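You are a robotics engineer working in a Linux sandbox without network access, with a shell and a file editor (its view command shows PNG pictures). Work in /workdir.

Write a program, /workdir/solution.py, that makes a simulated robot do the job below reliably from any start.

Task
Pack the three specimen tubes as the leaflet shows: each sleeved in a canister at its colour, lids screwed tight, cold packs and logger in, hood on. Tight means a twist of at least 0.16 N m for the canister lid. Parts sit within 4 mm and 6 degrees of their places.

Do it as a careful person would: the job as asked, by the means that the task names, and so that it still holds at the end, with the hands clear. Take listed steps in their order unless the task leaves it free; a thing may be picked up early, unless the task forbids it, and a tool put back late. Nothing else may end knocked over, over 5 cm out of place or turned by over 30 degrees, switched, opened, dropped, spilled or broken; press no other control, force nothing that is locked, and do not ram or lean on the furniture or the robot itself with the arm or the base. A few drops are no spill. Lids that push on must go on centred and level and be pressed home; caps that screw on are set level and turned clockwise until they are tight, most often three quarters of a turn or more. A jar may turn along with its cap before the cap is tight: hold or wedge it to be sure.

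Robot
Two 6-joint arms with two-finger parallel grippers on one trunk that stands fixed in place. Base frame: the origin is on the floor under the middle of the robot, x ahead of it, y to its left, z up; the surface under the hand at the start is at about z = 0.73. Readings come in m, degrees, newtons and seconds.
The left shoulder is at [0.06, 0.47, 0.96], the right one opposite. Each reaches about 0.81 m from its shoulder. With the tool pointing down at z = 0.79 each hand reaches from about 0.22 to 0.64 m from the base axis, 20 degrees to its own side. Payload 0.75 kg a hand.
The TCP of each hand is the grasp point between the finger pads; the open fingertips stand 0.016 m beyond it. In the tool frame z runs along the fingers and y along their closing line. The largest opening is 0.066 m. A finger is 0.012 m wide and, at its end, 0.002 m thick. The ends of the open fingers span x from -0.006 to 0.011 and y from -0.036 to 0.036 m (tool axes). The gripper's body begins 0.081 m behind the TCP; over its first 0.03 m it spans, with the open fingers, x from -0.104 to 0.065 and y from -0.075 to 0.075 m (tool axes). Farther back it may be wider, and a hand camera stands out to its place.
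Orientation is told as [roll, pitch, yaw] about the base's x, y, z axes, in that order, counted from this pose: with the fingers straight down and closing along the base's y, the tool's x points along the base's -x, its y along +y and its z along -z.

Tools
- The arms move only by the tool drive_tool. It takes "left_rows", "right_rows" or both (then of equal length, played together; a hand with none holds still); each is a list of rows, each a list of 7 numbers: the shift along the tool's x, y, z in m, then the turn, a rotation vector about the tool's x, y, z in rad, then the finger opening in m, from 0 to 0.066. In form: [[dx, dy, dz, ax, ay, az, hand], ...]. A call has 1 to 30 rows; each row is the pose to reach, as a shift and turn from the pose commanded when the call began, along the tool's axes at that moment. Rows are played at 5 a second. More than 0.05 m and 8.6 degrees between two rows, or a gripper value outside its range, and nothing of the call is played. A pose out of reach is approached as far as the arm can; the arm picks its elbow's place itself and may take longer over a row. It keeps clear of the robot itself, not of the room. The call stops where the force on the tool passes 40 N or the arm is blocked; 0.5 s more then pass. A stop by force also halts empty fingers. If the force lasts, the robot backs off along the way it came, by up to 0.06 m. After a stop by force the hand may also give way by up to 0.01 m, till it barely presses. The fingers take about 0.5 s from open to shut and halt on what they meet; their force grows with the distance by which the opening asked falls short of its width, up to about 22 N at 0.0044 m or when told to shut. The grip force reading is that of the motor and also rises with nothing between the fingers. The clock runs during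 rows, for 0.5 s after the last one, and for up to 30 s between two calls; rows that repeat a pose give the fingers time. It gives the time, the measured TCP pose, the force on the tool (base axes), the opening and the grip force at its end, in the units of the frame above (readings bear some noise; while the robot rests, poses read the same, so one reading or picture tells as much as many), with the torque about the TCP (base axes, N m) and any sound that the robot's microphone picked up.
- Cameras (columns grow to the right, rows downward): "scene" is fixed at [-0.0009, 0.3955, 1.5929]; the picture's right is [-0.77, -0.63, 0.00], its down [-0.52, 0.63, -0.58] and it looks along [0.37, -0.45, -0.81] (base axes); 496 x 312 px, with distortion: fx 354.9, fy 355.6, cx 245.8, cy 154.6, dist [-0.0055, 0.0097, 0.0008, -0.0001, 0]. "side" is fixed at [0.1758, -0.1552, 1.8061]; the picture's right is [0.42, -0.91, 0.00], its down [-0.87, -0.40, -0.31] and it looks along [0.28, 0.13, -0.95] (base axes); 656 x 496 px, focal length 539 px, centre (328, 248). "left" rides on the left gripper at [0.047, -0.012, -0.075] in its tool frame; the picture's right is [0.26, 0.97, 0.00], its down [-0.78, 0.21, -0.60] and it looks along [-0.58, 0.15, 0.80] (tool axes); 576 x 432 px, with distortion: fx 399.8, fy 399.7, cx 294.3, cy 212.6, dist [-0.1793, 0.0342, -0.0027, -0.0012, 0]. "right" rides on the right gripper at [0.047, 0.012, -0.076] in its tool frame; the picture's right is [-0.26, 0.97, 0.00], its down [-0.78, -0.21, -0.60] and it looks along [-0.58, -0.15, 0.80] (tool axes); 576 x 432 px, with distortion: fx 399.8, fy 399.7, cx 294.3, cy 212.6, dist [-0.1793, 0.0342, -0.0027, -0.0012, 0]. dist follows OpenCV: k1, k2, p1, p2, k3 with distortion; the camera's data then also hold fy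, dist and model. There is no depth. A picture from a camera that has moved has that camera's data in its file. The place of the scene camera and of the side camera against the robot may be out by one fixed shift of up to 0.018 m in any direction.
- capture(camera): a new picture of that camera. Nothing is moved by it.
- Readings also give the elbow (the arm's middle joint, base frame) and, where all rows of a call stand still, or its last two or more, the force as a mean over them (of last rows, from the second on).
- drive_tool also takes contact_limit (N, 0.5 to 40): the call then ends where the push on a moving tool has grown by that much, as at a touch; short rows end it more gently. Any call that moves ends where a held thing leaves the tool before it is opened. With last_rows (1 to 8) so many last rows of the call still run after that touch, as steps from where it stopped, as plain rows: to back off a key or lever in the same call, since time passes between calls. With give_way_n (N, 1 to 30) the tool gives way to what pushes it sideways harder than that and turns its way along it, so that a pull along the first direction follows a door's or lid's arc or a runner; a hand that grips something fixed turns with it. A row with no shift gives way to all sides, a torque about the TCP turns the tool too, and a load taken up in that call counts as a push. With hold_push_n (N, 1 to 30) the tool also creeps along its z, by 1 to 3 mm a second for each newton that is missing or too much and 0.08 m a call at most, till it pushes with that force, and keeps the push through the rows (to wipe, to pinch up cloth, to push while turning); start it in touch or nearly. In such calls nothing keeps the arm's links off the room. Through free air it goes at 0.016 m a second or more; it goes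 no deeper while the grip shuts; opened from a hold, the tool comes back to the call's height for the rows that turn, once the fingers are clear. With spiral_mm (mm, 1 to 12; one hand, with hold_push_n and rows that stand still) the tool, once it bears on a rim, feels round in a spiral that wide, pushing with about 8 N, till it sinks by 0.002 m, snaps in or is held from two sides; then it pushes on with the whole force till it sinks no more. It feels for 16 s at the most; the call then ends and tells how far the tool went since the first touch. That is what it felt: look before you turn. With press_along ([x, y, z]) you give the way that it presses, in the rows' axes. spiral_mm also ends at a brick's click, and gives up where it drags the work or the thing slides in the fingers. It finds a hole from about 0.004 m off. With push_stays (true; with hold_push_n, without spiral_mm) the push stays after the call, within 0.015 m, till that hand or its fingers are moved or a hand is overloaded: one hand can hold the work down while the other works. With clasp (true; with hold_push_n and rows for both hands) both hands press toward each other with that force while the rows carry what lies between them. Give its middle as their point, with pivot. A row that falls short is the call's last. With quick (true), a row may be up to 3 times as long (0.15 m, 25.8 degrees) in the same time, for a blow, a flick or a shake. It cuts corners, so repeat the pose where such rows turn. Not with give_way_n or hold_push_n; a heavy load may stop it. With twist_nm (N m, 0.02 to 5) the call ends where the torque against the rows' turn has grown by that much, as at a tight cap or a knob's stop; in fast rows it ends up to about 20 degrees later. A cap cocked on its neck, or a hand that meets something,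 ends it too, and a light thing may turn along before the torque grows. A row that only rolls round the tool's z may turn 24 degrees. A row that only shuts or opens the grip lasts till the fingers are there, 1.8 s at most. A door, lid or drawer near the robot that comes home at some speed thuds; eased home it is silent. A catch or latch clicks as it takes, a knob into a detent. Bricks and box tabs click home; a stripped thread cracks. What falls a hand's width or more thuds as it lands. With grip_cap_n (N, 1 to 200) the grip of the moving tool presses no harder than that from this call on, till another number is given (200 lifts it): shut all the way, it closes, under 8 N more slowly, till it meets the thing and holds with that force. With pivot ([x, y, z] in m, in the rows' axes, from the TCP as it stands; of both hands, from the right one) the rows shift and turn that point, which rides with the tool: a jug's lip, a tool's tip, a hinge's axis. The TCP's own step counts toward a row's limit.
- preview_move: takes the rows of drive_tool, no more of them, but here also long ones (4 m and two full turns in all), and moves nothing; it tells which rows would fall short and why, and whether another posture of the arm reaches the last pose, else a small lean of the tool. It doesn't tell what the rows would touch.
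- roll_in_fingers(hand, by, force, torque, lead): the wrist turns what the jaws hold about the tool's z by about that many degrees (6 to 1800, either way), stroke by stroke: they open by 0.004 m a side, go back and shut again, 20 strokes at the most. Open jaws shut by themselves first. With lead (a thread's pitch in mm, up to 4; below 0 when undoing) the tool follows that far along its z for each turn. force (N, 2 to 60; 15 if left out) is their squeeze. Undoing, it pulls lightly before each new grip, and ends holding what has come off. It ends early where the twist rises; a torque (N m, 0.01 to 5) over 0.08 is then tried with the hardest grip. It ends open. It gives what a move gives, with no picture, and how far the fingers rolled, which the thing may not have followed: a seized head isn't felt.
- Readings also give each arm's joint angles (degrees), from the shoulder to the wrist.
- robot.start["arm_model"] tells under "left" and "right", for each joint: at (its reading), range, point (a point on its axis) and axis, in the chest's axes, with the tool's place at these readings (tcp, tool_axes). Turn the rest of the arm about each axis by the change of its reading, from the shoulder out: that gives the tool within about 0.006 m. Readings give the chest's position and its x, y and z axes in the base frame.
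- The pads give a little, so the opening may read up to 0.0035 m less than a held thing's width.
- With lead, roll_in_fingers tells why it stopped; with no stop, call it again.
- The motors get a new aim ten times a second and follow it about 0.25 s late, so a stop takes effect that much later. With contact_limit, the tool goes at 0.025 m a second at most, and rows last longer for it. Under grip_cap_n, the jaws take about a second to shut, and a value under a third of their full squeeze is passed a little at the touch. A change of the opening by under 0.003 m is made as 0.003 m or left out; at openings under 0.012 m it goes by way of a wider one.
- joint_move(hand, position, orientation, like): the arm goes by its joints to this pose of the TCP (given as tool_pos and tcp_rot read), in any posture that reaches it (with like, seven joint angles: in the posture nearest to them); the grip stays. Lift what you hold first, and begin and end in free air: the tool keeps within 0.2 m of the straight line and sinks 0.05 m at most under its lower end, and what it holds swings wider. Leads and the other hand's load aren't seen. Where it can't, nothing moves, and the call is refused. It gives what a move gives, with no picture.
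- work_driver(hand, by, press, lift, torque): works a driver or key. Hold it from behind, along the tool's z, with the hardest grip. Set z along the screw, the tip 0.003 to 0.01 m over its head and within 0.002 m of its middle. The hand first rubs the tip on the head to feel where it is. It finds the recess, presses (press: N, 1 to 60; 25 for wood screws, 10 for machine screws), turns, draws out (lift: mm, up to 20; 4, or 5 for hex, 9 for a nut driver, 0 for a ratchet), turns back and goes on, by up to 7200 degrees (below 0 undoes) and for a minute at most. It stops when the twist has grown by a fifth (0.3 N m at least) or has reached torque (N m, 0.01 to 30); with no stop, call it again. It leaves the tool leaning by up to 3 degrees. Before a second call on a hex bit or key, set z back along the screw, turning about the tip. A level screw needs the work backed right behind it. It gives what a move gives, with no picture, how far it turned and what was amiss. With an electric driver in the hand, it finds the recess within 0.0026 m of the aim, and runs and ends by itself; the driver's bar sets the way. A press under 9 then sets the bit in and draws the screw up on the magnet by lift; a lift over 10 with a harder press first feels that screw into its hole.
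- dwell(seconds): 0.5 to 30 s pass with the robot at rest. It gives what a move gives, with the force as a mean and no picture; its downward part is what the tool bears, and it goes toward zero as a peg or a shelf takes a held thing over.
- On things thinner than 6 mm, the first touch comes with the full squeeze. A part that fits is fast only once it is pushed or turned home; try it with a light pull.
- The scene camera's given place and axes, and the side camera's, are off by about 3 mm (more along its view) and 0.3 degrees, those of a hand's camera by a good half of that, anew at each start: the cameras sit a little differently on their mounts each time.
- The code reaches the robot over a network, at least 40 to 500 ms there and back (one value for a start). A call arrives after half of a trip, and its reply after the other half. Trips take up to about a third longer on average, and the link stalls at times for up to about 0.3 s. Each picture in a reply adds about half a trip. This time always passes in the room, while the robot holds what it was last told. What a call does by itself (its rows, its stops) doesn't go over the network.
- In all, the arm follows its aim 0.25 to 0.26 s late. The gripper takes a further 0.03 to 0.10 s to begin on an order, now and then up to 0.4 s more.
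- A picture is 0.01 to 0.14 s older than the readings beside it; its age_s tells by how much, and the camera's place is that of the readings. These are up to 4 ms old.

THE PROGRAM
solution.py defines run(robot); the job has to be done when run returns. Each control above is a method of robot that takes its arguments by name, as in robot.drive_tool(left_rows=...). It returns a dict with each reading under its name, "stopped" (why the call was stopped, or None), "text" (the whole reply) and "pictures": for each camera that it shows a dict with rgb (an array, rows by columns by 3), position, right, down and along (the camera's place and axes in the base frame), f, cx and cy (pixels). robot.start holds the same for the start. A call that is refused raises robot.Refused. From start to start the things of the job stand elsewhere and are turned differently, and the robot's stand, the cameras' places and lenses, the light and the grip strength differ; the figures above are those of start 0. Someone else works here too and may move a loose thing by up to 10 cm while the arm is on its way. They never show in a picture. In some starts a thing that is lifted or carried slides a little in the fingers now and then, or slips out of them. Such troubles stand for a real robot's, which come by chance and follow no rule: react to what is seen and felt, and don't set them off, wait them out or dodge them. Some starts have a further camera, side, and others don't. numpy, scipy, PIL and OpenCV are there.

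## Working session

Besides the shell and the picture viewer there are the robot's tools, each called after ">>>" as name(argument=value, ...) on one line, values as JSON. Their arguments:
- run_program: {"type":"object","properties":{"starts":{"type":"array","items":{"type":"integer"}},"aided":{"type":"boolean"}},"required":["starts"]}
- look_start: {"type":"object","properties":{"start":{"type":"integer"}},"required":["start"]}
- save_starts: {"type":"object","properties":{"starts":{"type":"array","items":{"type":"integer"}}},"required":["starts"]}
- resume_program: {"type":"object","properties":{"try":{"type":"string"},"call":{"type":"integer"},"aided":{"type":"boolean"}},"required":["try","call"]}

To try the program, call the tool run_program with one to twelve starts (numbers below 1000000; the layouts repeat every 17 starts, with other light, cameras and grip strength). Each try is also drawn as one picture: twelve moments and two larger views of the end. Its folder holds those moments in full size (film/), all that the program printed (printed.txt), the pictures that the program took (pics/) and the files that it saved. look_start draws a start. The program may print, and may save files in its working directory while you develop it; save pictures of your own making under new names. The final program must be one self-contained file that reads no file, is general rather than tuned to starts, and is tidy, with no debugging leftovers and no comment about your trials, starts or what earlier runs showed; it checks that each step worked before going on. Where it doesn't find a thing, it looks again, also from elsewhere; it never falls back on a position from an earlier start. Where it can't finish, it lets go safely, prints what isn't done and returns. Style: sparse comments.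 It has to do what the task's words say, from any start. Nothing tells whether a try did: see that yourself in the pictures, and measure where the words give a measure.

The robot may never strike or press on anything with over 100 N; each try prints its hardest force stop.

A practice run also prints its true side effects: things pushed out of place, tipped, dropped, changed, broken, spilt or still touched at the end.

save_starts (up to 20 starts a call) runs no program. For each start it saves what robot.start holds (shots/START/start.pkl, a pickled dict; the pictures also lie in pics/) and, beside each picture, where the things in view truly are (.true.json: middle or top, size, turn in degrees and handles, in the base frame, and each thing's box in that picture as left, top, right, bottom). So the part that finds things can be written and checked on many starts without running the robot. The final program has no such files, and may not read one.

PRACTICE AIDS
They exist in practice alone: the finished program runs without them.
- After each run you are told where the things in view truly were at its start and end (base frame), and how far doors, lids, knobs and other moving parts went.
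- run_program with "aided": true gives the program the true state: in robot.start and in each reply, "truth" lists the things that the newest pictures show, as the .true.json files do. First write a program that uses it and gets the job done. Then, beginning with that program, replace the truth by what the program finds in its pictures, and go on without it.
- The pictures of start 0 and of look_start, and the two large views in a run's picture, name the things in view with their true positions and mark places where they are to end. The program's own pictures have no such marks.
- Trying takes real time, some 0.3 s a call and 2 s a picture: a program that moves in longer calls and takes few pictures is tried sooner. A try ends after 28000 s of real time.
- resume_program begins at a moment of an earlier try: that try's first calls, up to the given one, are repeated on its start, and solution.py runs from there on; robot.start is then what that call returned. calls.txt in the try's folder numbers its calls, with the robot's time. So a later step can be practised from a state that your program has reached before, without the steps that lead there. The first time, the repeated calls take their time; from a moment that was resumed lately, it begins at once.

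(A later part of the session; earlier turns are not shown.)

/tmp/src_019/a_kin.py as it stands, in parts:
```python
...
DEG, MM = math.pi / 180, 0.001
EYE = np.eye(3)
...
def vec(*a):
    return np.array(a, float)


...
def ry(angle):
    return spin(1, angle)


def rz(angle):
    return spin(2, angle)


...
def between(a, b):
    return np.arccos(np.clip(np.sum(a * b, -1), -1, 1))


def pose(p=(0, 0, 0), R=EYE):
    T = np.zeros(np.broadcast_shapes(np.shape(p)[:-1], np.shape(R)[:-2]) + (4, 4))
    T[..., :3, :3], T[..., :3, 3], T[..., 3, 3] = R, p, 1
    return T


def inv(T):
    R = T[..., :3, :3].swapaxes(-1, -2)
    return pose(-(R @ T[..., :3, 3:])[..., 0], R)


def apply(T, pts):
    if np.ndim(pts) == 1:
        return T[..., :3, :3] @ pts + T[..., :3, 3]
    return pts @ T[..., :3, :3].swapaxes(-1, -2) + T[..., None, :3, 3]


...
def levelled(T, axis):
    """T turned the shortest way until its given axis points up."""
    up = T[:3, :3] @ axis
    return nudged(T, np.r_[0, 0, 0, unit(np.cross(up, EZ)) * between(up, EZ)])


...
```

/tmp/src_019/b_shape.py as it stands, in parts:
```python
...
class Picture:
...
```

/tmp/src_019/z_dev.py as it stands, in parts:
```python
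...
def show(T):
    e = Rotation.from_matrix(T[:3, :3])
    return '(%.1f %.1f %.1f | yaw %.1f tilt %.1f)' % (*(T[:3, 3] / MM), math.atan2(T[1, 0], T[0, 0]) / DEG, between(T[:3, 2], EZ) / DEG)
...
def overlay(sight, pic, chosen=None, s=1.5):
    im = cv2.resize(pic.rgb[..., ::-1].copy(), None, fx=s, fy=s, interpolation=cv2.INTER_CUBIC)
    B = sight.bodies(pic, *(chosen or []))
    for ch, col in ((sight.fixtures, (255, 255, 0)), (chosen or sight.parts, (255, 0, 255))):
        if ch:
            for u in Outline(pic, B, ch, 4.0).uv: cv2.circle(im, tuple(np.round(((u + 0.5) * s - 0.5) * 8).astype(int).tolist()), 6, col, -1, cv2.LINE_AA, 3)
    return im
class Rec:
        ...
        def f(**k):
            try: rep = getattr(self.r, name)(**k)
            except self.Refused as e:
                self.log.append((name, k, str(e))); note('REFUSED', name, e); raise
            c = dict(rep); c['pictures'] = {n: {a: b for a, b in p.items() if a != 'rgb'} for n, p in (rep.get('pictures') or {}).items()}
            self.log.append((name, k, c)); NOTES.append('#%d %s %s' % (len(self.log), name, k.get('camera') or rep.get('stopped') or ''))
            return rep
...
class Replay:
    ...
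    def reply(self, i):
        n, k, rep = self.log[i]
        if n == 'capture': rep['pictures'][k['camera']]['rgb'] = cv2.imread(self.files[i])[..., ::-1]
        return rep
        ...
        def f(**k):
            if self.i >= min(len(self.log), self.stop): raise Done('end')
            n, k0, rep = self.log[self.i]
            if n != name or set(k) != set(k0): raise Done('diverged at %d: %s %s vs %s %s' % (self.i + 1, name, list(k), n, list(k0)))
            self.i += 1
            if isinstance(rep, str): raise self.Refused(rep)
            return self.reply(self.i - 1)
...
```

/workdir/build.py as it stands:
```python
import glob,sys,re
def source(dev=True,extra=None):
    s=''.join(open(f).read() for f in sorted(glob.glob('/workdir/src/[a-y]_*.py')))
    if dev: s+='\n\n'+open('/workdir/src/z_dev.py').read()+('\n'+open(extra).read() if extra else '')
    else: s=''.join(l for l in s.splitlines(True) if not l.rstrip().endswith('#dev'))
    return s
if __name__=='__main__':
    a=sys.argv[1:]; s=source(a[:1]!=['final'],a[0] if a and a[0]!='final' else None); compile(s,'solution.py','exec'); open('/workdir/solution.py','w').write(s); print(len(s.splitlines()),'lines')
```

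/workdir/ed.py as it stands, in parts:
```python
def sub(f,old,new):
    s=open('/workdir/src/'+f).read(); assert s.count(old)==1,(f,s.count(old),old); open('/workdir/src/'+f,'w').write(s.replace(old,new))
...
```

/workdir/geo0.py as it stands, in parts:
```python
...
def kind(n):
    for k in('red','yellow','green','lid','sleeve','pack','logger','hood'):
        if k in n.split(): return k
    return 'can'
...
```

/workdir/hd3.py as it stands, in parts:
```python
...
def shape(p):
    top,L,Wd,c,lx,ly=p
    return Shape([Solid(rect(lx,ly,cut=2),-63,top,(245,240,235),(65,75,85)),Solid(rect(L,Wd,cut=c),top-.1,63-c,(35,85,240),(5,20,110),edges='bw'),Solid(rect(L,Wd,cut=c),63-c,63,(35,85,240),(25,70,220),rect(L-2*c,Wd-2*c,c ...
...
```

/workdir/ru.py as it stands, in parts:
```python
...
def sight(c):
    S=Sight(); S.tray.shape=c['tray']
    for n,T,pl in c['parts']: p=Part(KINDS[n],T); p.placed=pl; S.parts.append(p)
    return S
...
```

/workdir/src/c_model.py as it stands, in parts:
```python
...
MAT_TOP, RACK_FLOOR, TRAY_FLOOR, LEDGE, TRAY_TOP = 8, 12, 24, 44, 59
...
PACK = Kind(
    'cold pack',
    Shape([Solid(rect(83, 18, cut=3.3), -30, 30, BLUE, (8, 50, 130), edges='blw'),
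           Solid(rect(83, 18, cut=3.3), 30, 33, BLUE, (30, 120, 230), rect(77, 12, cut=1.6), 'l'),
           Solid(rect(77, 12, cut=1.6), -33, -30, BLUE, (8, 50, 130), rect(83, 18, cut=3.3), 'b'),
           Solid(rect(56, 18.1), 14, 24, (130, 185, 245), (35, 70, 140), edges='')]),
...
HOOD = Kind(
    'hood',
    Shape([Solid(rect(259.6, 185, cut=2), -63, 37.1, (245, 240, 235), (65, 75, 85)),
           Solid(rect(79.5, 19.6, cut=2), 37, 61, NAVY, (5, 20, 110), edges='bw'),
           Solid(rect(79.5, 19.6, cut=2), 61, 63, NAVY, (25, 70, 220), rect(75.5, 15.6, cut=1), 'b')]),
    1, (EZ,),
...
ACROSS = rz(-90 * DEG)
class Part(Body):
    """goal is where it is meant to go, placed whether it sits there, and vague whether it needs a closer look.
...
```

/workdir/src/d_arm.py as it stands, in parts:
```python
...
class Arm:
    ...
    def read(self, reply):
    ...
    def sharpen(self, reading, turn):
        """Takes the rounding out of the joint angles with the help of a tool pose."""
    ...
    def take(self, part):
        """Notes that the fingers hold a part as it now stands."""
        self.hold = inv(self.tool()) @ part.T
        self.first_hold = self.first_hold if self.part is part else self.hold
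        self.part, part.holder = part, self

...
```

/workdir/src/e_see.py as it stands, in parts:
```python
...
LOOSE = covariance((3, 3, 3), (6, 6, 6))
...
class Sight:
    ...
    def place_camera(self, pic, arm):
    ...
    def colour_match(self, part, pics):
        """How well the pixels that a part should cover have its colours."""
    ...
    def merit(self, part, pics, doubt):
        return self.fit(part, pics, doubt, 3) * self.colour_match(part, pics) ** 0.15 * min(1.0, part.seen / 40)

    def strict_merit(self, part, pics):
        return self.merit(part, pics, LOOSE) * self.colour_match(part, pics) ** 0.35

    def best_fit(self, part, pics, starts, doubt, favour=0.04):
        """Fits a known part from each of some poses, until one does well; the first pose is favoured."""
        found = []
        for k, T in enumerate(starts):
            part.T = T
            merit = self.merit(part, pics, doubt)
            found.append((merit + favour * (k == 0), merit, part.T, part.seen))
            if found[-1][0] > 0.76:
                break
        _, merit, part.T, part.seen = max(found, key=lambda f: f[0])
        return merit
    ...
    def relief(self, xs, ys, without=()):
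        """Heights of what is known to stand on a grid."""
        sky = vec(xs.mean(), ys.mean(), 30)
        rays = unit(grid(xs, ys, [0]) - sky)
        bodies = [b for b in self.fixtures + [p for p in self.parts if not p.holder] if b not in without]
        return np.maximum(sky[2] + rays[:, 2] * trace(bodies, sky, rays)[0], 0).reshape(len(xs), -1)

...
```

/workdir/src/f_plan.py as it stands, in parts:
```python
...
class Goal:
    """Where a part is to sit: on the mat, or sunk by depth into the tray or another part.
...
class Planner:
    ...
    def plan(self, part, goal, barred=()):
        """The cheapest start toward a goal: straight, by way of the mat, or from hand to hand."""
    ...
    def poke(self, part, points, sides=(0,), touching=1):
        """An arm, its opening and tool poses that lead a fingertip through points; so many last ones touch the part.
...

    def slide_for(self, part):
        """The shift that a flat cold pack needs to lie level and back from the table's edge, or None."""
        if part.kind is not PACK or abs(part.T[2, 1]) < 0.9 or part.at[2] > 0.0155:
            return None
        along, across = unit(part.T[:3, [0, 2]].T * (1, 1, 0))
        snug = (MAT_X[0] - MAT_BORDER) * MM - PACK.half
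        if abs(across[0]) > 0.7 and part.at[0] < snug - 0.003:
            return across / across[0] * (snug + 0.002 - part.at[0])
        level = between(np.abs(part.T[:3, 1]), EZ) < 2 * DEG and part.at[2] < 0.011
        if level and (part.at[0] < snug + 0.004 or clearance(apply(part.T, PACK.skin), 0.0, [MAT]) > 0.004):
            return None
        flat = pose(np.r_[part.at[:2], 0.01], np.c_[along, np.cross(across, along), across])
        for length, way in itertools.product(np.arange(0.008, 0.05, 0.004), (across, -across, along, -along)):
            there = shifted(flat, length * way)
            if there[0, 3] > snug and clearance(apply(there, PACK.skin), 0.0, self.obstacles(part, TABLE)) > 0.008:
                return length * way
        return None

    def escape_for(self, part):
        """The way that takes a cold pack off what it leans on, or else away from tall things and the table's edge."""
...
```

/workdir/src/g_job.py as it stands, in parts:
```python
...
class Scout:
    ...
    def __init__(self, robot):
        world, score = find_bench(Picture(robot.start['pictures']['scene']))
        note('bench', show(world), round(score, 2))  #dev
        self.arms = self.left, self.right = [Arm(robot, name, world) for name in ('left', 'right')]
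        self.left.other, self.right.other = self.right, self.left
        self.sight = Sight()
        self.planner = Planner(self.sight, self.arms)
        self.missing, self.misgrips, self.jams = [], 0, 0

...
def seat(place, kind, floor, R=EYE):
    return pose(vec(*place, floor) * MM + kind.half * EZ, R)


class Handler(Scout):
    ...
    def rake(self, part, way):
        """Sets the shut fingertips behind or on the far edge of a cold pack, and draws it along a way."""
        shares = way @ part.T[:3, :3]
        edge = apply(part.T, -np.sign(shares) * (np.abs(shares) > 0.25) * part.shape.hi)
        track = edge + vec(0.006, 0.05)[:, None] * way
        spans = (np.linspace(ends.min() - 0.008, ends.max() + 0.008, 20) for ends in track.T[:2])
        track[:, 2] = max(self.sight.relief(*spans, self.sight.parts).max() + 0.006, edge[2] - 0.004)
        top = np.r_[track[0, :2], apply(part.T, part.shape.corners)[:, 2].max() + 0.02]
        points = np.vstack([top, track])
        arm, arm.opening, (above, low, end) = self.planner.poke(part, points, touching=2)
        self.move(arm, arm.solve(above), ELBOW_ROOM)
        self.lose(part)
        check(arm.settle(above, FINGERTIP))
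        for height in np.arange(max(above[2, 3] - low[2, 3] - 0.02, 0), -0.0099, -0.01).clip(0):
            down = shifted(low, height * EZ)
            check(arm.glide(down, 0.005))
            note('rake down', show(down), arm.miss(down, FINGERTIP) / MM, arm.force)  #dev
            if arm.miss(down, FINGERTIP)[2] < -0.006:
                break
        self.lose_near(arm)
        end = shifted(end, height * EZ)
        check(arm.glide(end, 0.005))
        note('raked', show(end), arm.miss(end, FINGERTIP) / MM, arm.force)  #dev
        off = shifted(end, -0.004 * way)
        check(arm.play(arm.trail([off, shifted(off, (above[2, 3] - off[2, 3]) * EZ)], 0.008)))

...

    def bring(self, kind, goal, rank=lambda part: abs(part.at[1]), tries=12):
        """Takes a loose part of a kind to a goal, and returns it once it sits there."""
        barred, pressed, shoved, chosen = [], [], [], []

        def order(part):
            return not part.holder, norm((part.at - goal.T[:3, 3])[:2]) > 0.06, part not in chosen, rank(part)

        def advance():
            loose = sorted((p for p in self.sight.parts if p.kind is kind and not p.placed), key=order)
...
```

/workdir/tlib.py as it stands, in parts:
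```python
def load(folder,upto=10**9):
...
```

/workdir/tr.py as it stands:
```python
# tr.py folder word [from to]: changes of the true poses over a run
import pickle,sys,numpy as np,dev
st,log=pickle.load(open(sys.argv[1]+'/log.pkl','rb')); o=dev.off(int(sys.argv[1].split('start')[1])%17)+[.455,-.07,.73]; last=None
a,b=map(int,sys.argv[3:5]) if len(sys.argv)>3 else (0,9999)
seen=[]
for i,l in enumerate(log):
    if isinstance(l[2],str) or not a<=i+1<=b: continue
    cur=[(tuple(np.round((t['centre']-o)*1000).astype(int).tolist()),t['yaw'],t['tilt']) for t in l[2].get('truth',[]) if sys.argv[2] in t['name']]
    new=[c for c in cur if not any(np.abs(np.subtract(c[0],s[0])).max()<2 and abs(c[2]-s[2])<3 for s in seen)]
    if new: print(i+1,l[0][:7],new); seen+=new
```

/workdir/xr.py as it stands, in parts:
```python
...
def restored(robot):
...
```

View /workdir/o.png

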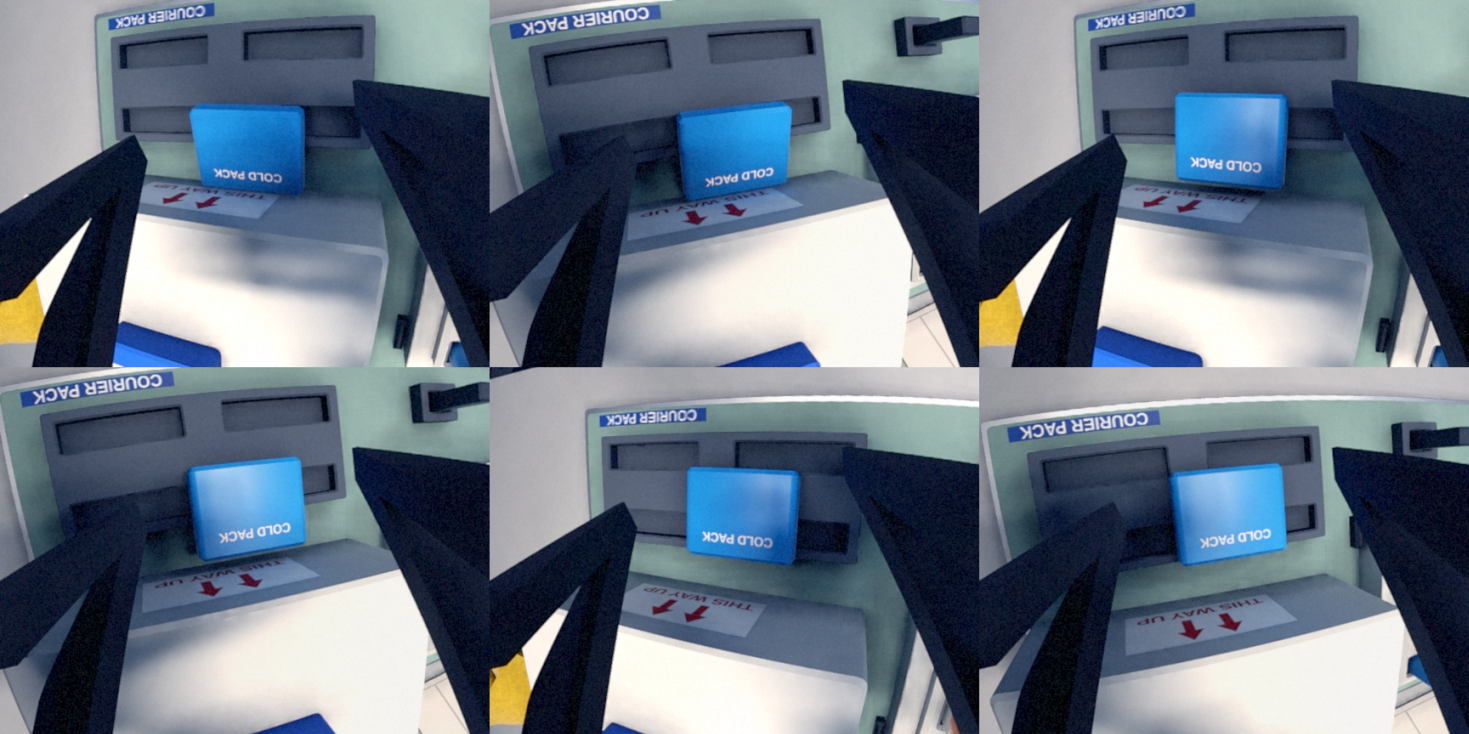

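```bash
cd /workdir; cat > /tmp/t2.py <<'EOF'
import sys,types,numpy as np,pickle,time
sys.path.insert(0,'/workdir')
import build
M=types.ModuleType('M'); sys.modules['M']=M; exec(build.source(True,'xr.py'),M.__dict__)
from M import *
r=Replay('runs/021_start60')
print([ (i,f.split('/')[-1]) for i,f in r.files.items()][:3], len(r.log))
p=restored(r); p.missing=[]
hood=[q for q in p.sight.parts if q.kind is HOOD][0]; hood.T=pose(vec(49,-295,71)*MM,rz(88.6*DEG))
def pic(n):
    i=[i for i,f in r.files.items() if f.split('/')[-1].startswith('%d_'%n)][0]
    rep=r.log[i-1][2]
    for a in p.arms: a.read(rep)
    P=Picture(r.reply(i)['pictures']['right']); p.right.sharpen(P.read@inv(p.right.read_mount),0.01); p.sight.place_camera(P,p.right)
    tr=[t for t in rep.get('truth',[]) if 'pack' in t.get('name','')]
    return P
if __name__=='__main__':
  for ns,x in (((727,729),-81.4),((747,749),-84.7),((821,823),-107),((874,876),-110)):
    pics=[pic(n) for n in ns]
    for tilt,z in ((101,34),(90,32),(95,33),(85,33)):
        part=Part(PACK,pose(vec(x,-262,z)*MM, ry(tilt*DEG)@rz(-90*DEG)))
        m=p.sight.strict_merit(part,pics); print(ns,tilt,round(m,3),part.seen,show(part.T))
    ims=[]
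    for P in pics: ims.append(overlay(p.sight,P,[part],2))
    cv2.imwrite('o.png',np.hstack([i[100:600,200:900] for i in ims]))
EOF
OMP_NUM_THREADS=1 python /tmp/t2.py; python tr.py runs/021_start60 pack | tail -20
```

```text
[(1, '665_right.png'), (3, '667_right.png'), (5, '669_right.png')] 214
(727, 729) 101 0.546 420 (-81.4 -263.5 34.1 | yaw -92.4 tilt 100.6)
(727, 729) 90 0.557 430 (-82.3 -263.5 33.4 | yaw -92.4 tilt 90.1)
(727, 729) 95 0.555 430 (-82.3 -263.5 33.6 | yaw -92.5 tilt 90.3)
(727, 729) 85 0.554 431 (-82.3 -263.5 33.5 | yaw -92.4 tilt 90.0)
(747, 749) 101 0.544 390 (-84.7 -263.6 33.5 | yaw -91.6 tilt 101.4)
(747, 749) 90 0.565 428 (-85.7 -263.6 32.9 | yaw -91.7 tilt 91.0)
(747, 749) 95 0.568 364 (-85.7 -263.5 32.9 | yaw -91.7 tilt 91.5)
(747, 749) 85 0.569 428 (-85.7 -263.6 33.0 | yaw -91.7 tilt 90.9)
(821, 823) 101 0.555 398 (-108.5 -262.4 34.1 | yaw -90.5 tilt 102.6)
(821, 823) 90 0.591 427 (-109.4 -262.5 33.4 | yaw -90.5 tilt 91.1)
(821, 823) 95 0.588 360 (-109.4 -262.5 33.5 | yaw -90.5 tilt 91.5)
(821, 823) 85 0.594 425 (-109.3 -262.5 33.3 | yaw -90.4 tilt 90.7)
(874, 876) 101 0.558 408 (-110.2 -260.7 33.9 | yaw -90.6 tilt 101.5)
(874, 876) 90 0.576 422 (-111.3 -260.8 33.5 | yaw -90.8 tilt 91.2)
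(874, 876) 95 0.57 411 (-111.3 -260.8 33.5 | yaw -90.7 tilt 91.2)
(874, 876) 85 0.573 405 (-111.2 -260.8 33.2 | yaw -90.8 tilt 90.7)
90 drive_t [((-78, -263, 35), -92.0, 133)]
92 drive_t [((-86, -264, 33), -90.0, 90)]
93 drive_t [((-88, -263, 33), -90.0, 90)]
106 drive_t [((-86, -263, 35), -90.0, 104)]
107 drive_t [((-81, -263, 36), -90.0, 126)]
108 drive_t [((-93, -263, 33), -90.0, 90)]
125 drive_t [((-92, -263, 35), -90.0, 99)]
126 drive_t [((-82, -263, 41), -90.0, 140)]
127 drive_t [((-80, -263, 41), -90.0, 145)]
128 drive_t [((-95, -263, 33), -90.0, 90)]
129 drive_t [((-100, -263, 33), -90.0, 90)]
143 drive_t [((-98, -263, 36), -90.0, 100)]
144 drive_t [((-89, -263, 44), -90.0, 132)]
145 drive_t [((-108, -262, 33), -90.0, 90)]
178 drive_t [((-107, -261, 36), -91.0, 96)]
179 drive_t [((-98, -261, 46), -91.0, 122)]
180 drive_t [((-110, -261, 33), -90.0, 90)]
181 drive_t [((-112, -261, 33), -90.0, 90)]
211 drive_t [((-110, -260, 35), -91.0, 94)]
213 drive_t [((-114, -260, 33), -91.0, 90)]
```

```bash
cd /workdir; cat > /tmp/e2.py <<'EOF'
from ed import *
sub('e_see.py','''    def strict_merit(self, part, pics):
        return self.merit(part, pics, LOOSE) * self.colour_match(part, pics) ** 0.35
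''','''    def strict_merit(self, part, pics):
        """The merit with more weight on colour; a box that comes out nearly level is also tried quite level."""
        def rated(T):
            part.T = T
            return self.merit(part, pics, LOOSE) * self.colour_match(part, pics) ** 0.35, part.T, part.seen

        found = [rated(part.T)]
        up = max(np.vstack([EYE, -EYE]), key=lambda axis: part.T[2, :3] @ axis)
        if not part.kind.round and found[0][0] > 0.25 and 4 * DEG < between(part.T[2, :3], up) < 20 * DEG:
            found.append(rated(levelled(part.T, up)))
        merit, part.T, part.seen = max(found, key=lambda f: f[0])
        return merit
''')
sub('g_job.py','''        shares = way @ part.T[:3, :3]
        edge = apply(part.T, -np.sign(shares) * (np.abs(shares) > 0.25) * part.shape.hi)
        track = edge + vec(0.006, 0.05)[:, None] * way
        spans = (np.linspace(ends.min() - 0.008, ends.max() + 0.008, 20) for ends in track.T[:2])
        track[:, 2] = max(self.sight.relief(*spans, self.sight.parts).max() + 0.006, edge[2] - 0.004)
        top = np.r_[track[0, :2], apply(part.T, part.shape.corners)[:, 2].max() + 0.02]
        points = np.vstack([top, track])
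        arm, arm.opening, (above, low, end) = self.planner.poke(part, points, touching=2)
''','''        try:
            arm, arm.opening, (above, low, end) = self.planner.poke(part, self.planner.furrow(part, way, -0.01))
        except Setback:
            points = self.planner.furrow(part, way, 0.006)
            arm, arm.opening, (above, low, end) = self.planner.poke(part, points, touching=2)
''')
sub('f_plan.py','''    def slide_for(self, part):
''','''    def furrow(self, part, way, inset):
        """Points for a fingertip: above and at a part's far edge, inset from it along a way, and farther along."""
        shares = way @ part.T[:3, :3]
        edge = apply(part.T, -np.sign(shares) * (np.abs(shares) > 0.25) * part.shape.hi)
        track = edge + vec(inset, inset + 0.044)[:, None] * way
        spans = (np.linspace(ends.min() - 0.008, ends.max() + 0.008, 20) for ends in track.T[:2])
        track[:, 2] = max(self.sight.relief(*spans, self.sight.parts).max() + 0.006, edge[2] - 0.004)
        return np.vstack([np.r_[track[0, :2], apply(part.T, part.shape.corners)[:, 2].max() + 0.02], track])

    def slide_for(self, part):
''')
EOF
PYTHONPATH=. python /tmp/e2.py
cat > /tmp/t3.py <<'EOF'
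import sys,types,numpy as np,pickle,time
sys.path.insert(0,'/workdir')
import build
M=types.ModuleType('M'); sys.modules['M']=M; exec(build.source(True,'xr.py'),M.__dict__)
from M import *
class R:
    start=pickle.load(open('runs/020_start60/log.pkl','rb'))[0]
    Refused=Exception
p=restored(R())
p.missing=[]
hood=[q for q in p.sight.parts if q.kind is HOOD][0]; hood.T=pose(vec(49,-295,71)*MM,rz(88.6*DEG))
goal = Goal(seat((-57,-63), PACK, TRAY_FLOOR, ACROSS), 0.035, 0.024, p.sight.tray, lean=True)
for x,z,tilt in ((-75.9,32.8,108.8),(-82,33,90),(-95,33,90),(-110,33,90),(-125,33,90)):
    T=pose(vec(x,-263,z)*MM, ry(tilt*DEG)@rz(-91*DEG)); part=Part(PACK,T); p.sight.parts.append(part); print(show(T))
    for slack in (0,0.003):
        p.planner.slack=slack
        t=time.time(); plan=p.planner.plan(part,goal); print('  plan',slack,plan.cost,plan.take and (plan.take.width,show(plan.take.T@plan.take.grip)),round(time.time()-t,1))
    way=p.planner.escape_for(part); print('  way',way)
    for inset,touching in ((-0.01,1),(0.006,2)):
        try: r=p.planner.poke(part,p.planner.furrow(part,way,inset),touching=touching); print('  ',inset,[show(x) for x in r[2]])
        except Setback as e: print('  ',inset,e)
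    p.sight.parts.remove(part)
EOF
OMP_NUM_THREADS=1 python /tmp/t3.py
```

```text
(-75.9 -263.0 32.8 | yaw -89.7 tilt 108.8)
  plan 0 inf None 0.1
  plan 0.003 inf None 24.9
  way [-1. -0.  0.]
   -0.01 no room to push the cold pack
   0.006 ['(-58.0 -260.3 83.9 | yaw -90.0 tilt 140.0)', '(-58.0 -260.3 39.0 | yaw -90.0 tilt 140.0)', '(-102.0 -260.3 39.0 | yaw -90.0 tilt 140.0)']
(-82.0 -263.0 33.0 | yaw -90.0 tilt 90.0)
  plan 0 inf None 0.1
  plan 0.003 inf None 24.8
  way [-1. -0. -0.]
   -0.01 no room to push the cold pack
   0.006 ['(-62.7 -255.7 74.9 | yaw -120.0 tilt 140.0)', '(-62.7 -255.7 41.3 | yaw -120.0 tilt 140.0)', '(-106.7 -255.7 41.3 | yaw -120.0 tilt 140.0)']
(-95.0 -263.0 33.0 | yaw -90.0 tilt 90.0)
  plan 0 inf None 0.1
  plan 0.003 inf None 25.4
  way [-1. -0. -0.]
   -0.01 ['(-57.2 -263.0 78.0 | yaw -0.0 tilt 170.0)', '(-57.2 -263.0 44.3 | yaw -0.0 tilt 170.0)', '(-101.2 -263.0 44.3 | yaw -0.0 tilt 170.0)']
   0.006 ['(-72.1 -257.9 77.5 | yaw -105.9 tilt 160.0)', '(-72.1 -257.9 43.8 | yaw -105.9 tilt 160.0)', '(-116.1 -257.9 43.8 | yaw -105.9 tilt 160.0)']
(-110.0 -263.0 33.0 | yaw -90.0 tilt 90.0)
  plan 0 inf None 0.1
  plan 0.003 9.293561067558947 (np.float64(0.066), '(-110.0 -260.7 51.0 | yaw -90.0 tilt 179.0)') 34.8
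  way [-1. -0. -0.]
   -0.01 ['(-69.8 -260.5 78.4 | yaw -90.0 tilt 170.0)', '(-69.8 -260.5 44.8 | yaw -90.0 tilt 170.0)', '(-113.8 -260.5 44.8 | yaw -90.0 tilt 170.0)']
   0.006 ['(-85.8 -260.5 78.4 | yaw -90.0 tilt 170.0)', '(-85.8 -260.5 44.8 | yaw -90.0 tilt 170.0)', '(-129.8 -260.5 44.8 | yaw -90.0 tilt 170.0)']
(-125.0 -263.0 33.0 | yaw -90.0 tilt 90.0)
  plan 0 11.03942849908853 (np.float64(0.066), '(-125.0 -262.9 51.1 | yaw -90.0 tilt 174.0)') 20.6
  plan 0.003 8.95707143303014 (np.float64(0.066), '(-125.0 -262.9 51.1 | yaw -90.0 tilt 174.0)') 35.1
  way [-1. -0. -0.]
   -0.01 ['(-82.0 -260.5 78.7 | yaw -90.0 tilt 180.0)', '(-82.0 -260.5 45.0 | yaw -90.0 tilt 180.0)', '(-126.0 -260.5 45.0 | yaw -90.0 tilt 180.0)']
   0.006 ['(-95.5 -263.0 78.7 | yaw 180.0 tilt 180.0)', '(-95.5 -263.0 45.0 | yaw 180.0 tilt 180.0)', '(-139.5 -263.0 45.0 | yaw 180.0 tilt 180.0)']
```

```bash
cd /workdir; sed -i 's/rank=lambda part: abs(part.at\[1\]), tries=12)/rank=lambda part: abs(part.at[1]), tries=15)/' src/g_job.py; grep -n "tries=15" src/g_job.py; python build.py final; awk 'length>120' solution.py; grep -n "note(\|show(\|mmdeg" solution.py; python build.py; rm -rf /tmp/src_022; cp -r src /tmp/src_022
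```

```text
522:    def bring(self, kind, goal, rank=lambda part: abs(part.at[1]), tries=15):
2729 lines
2833 lines
```

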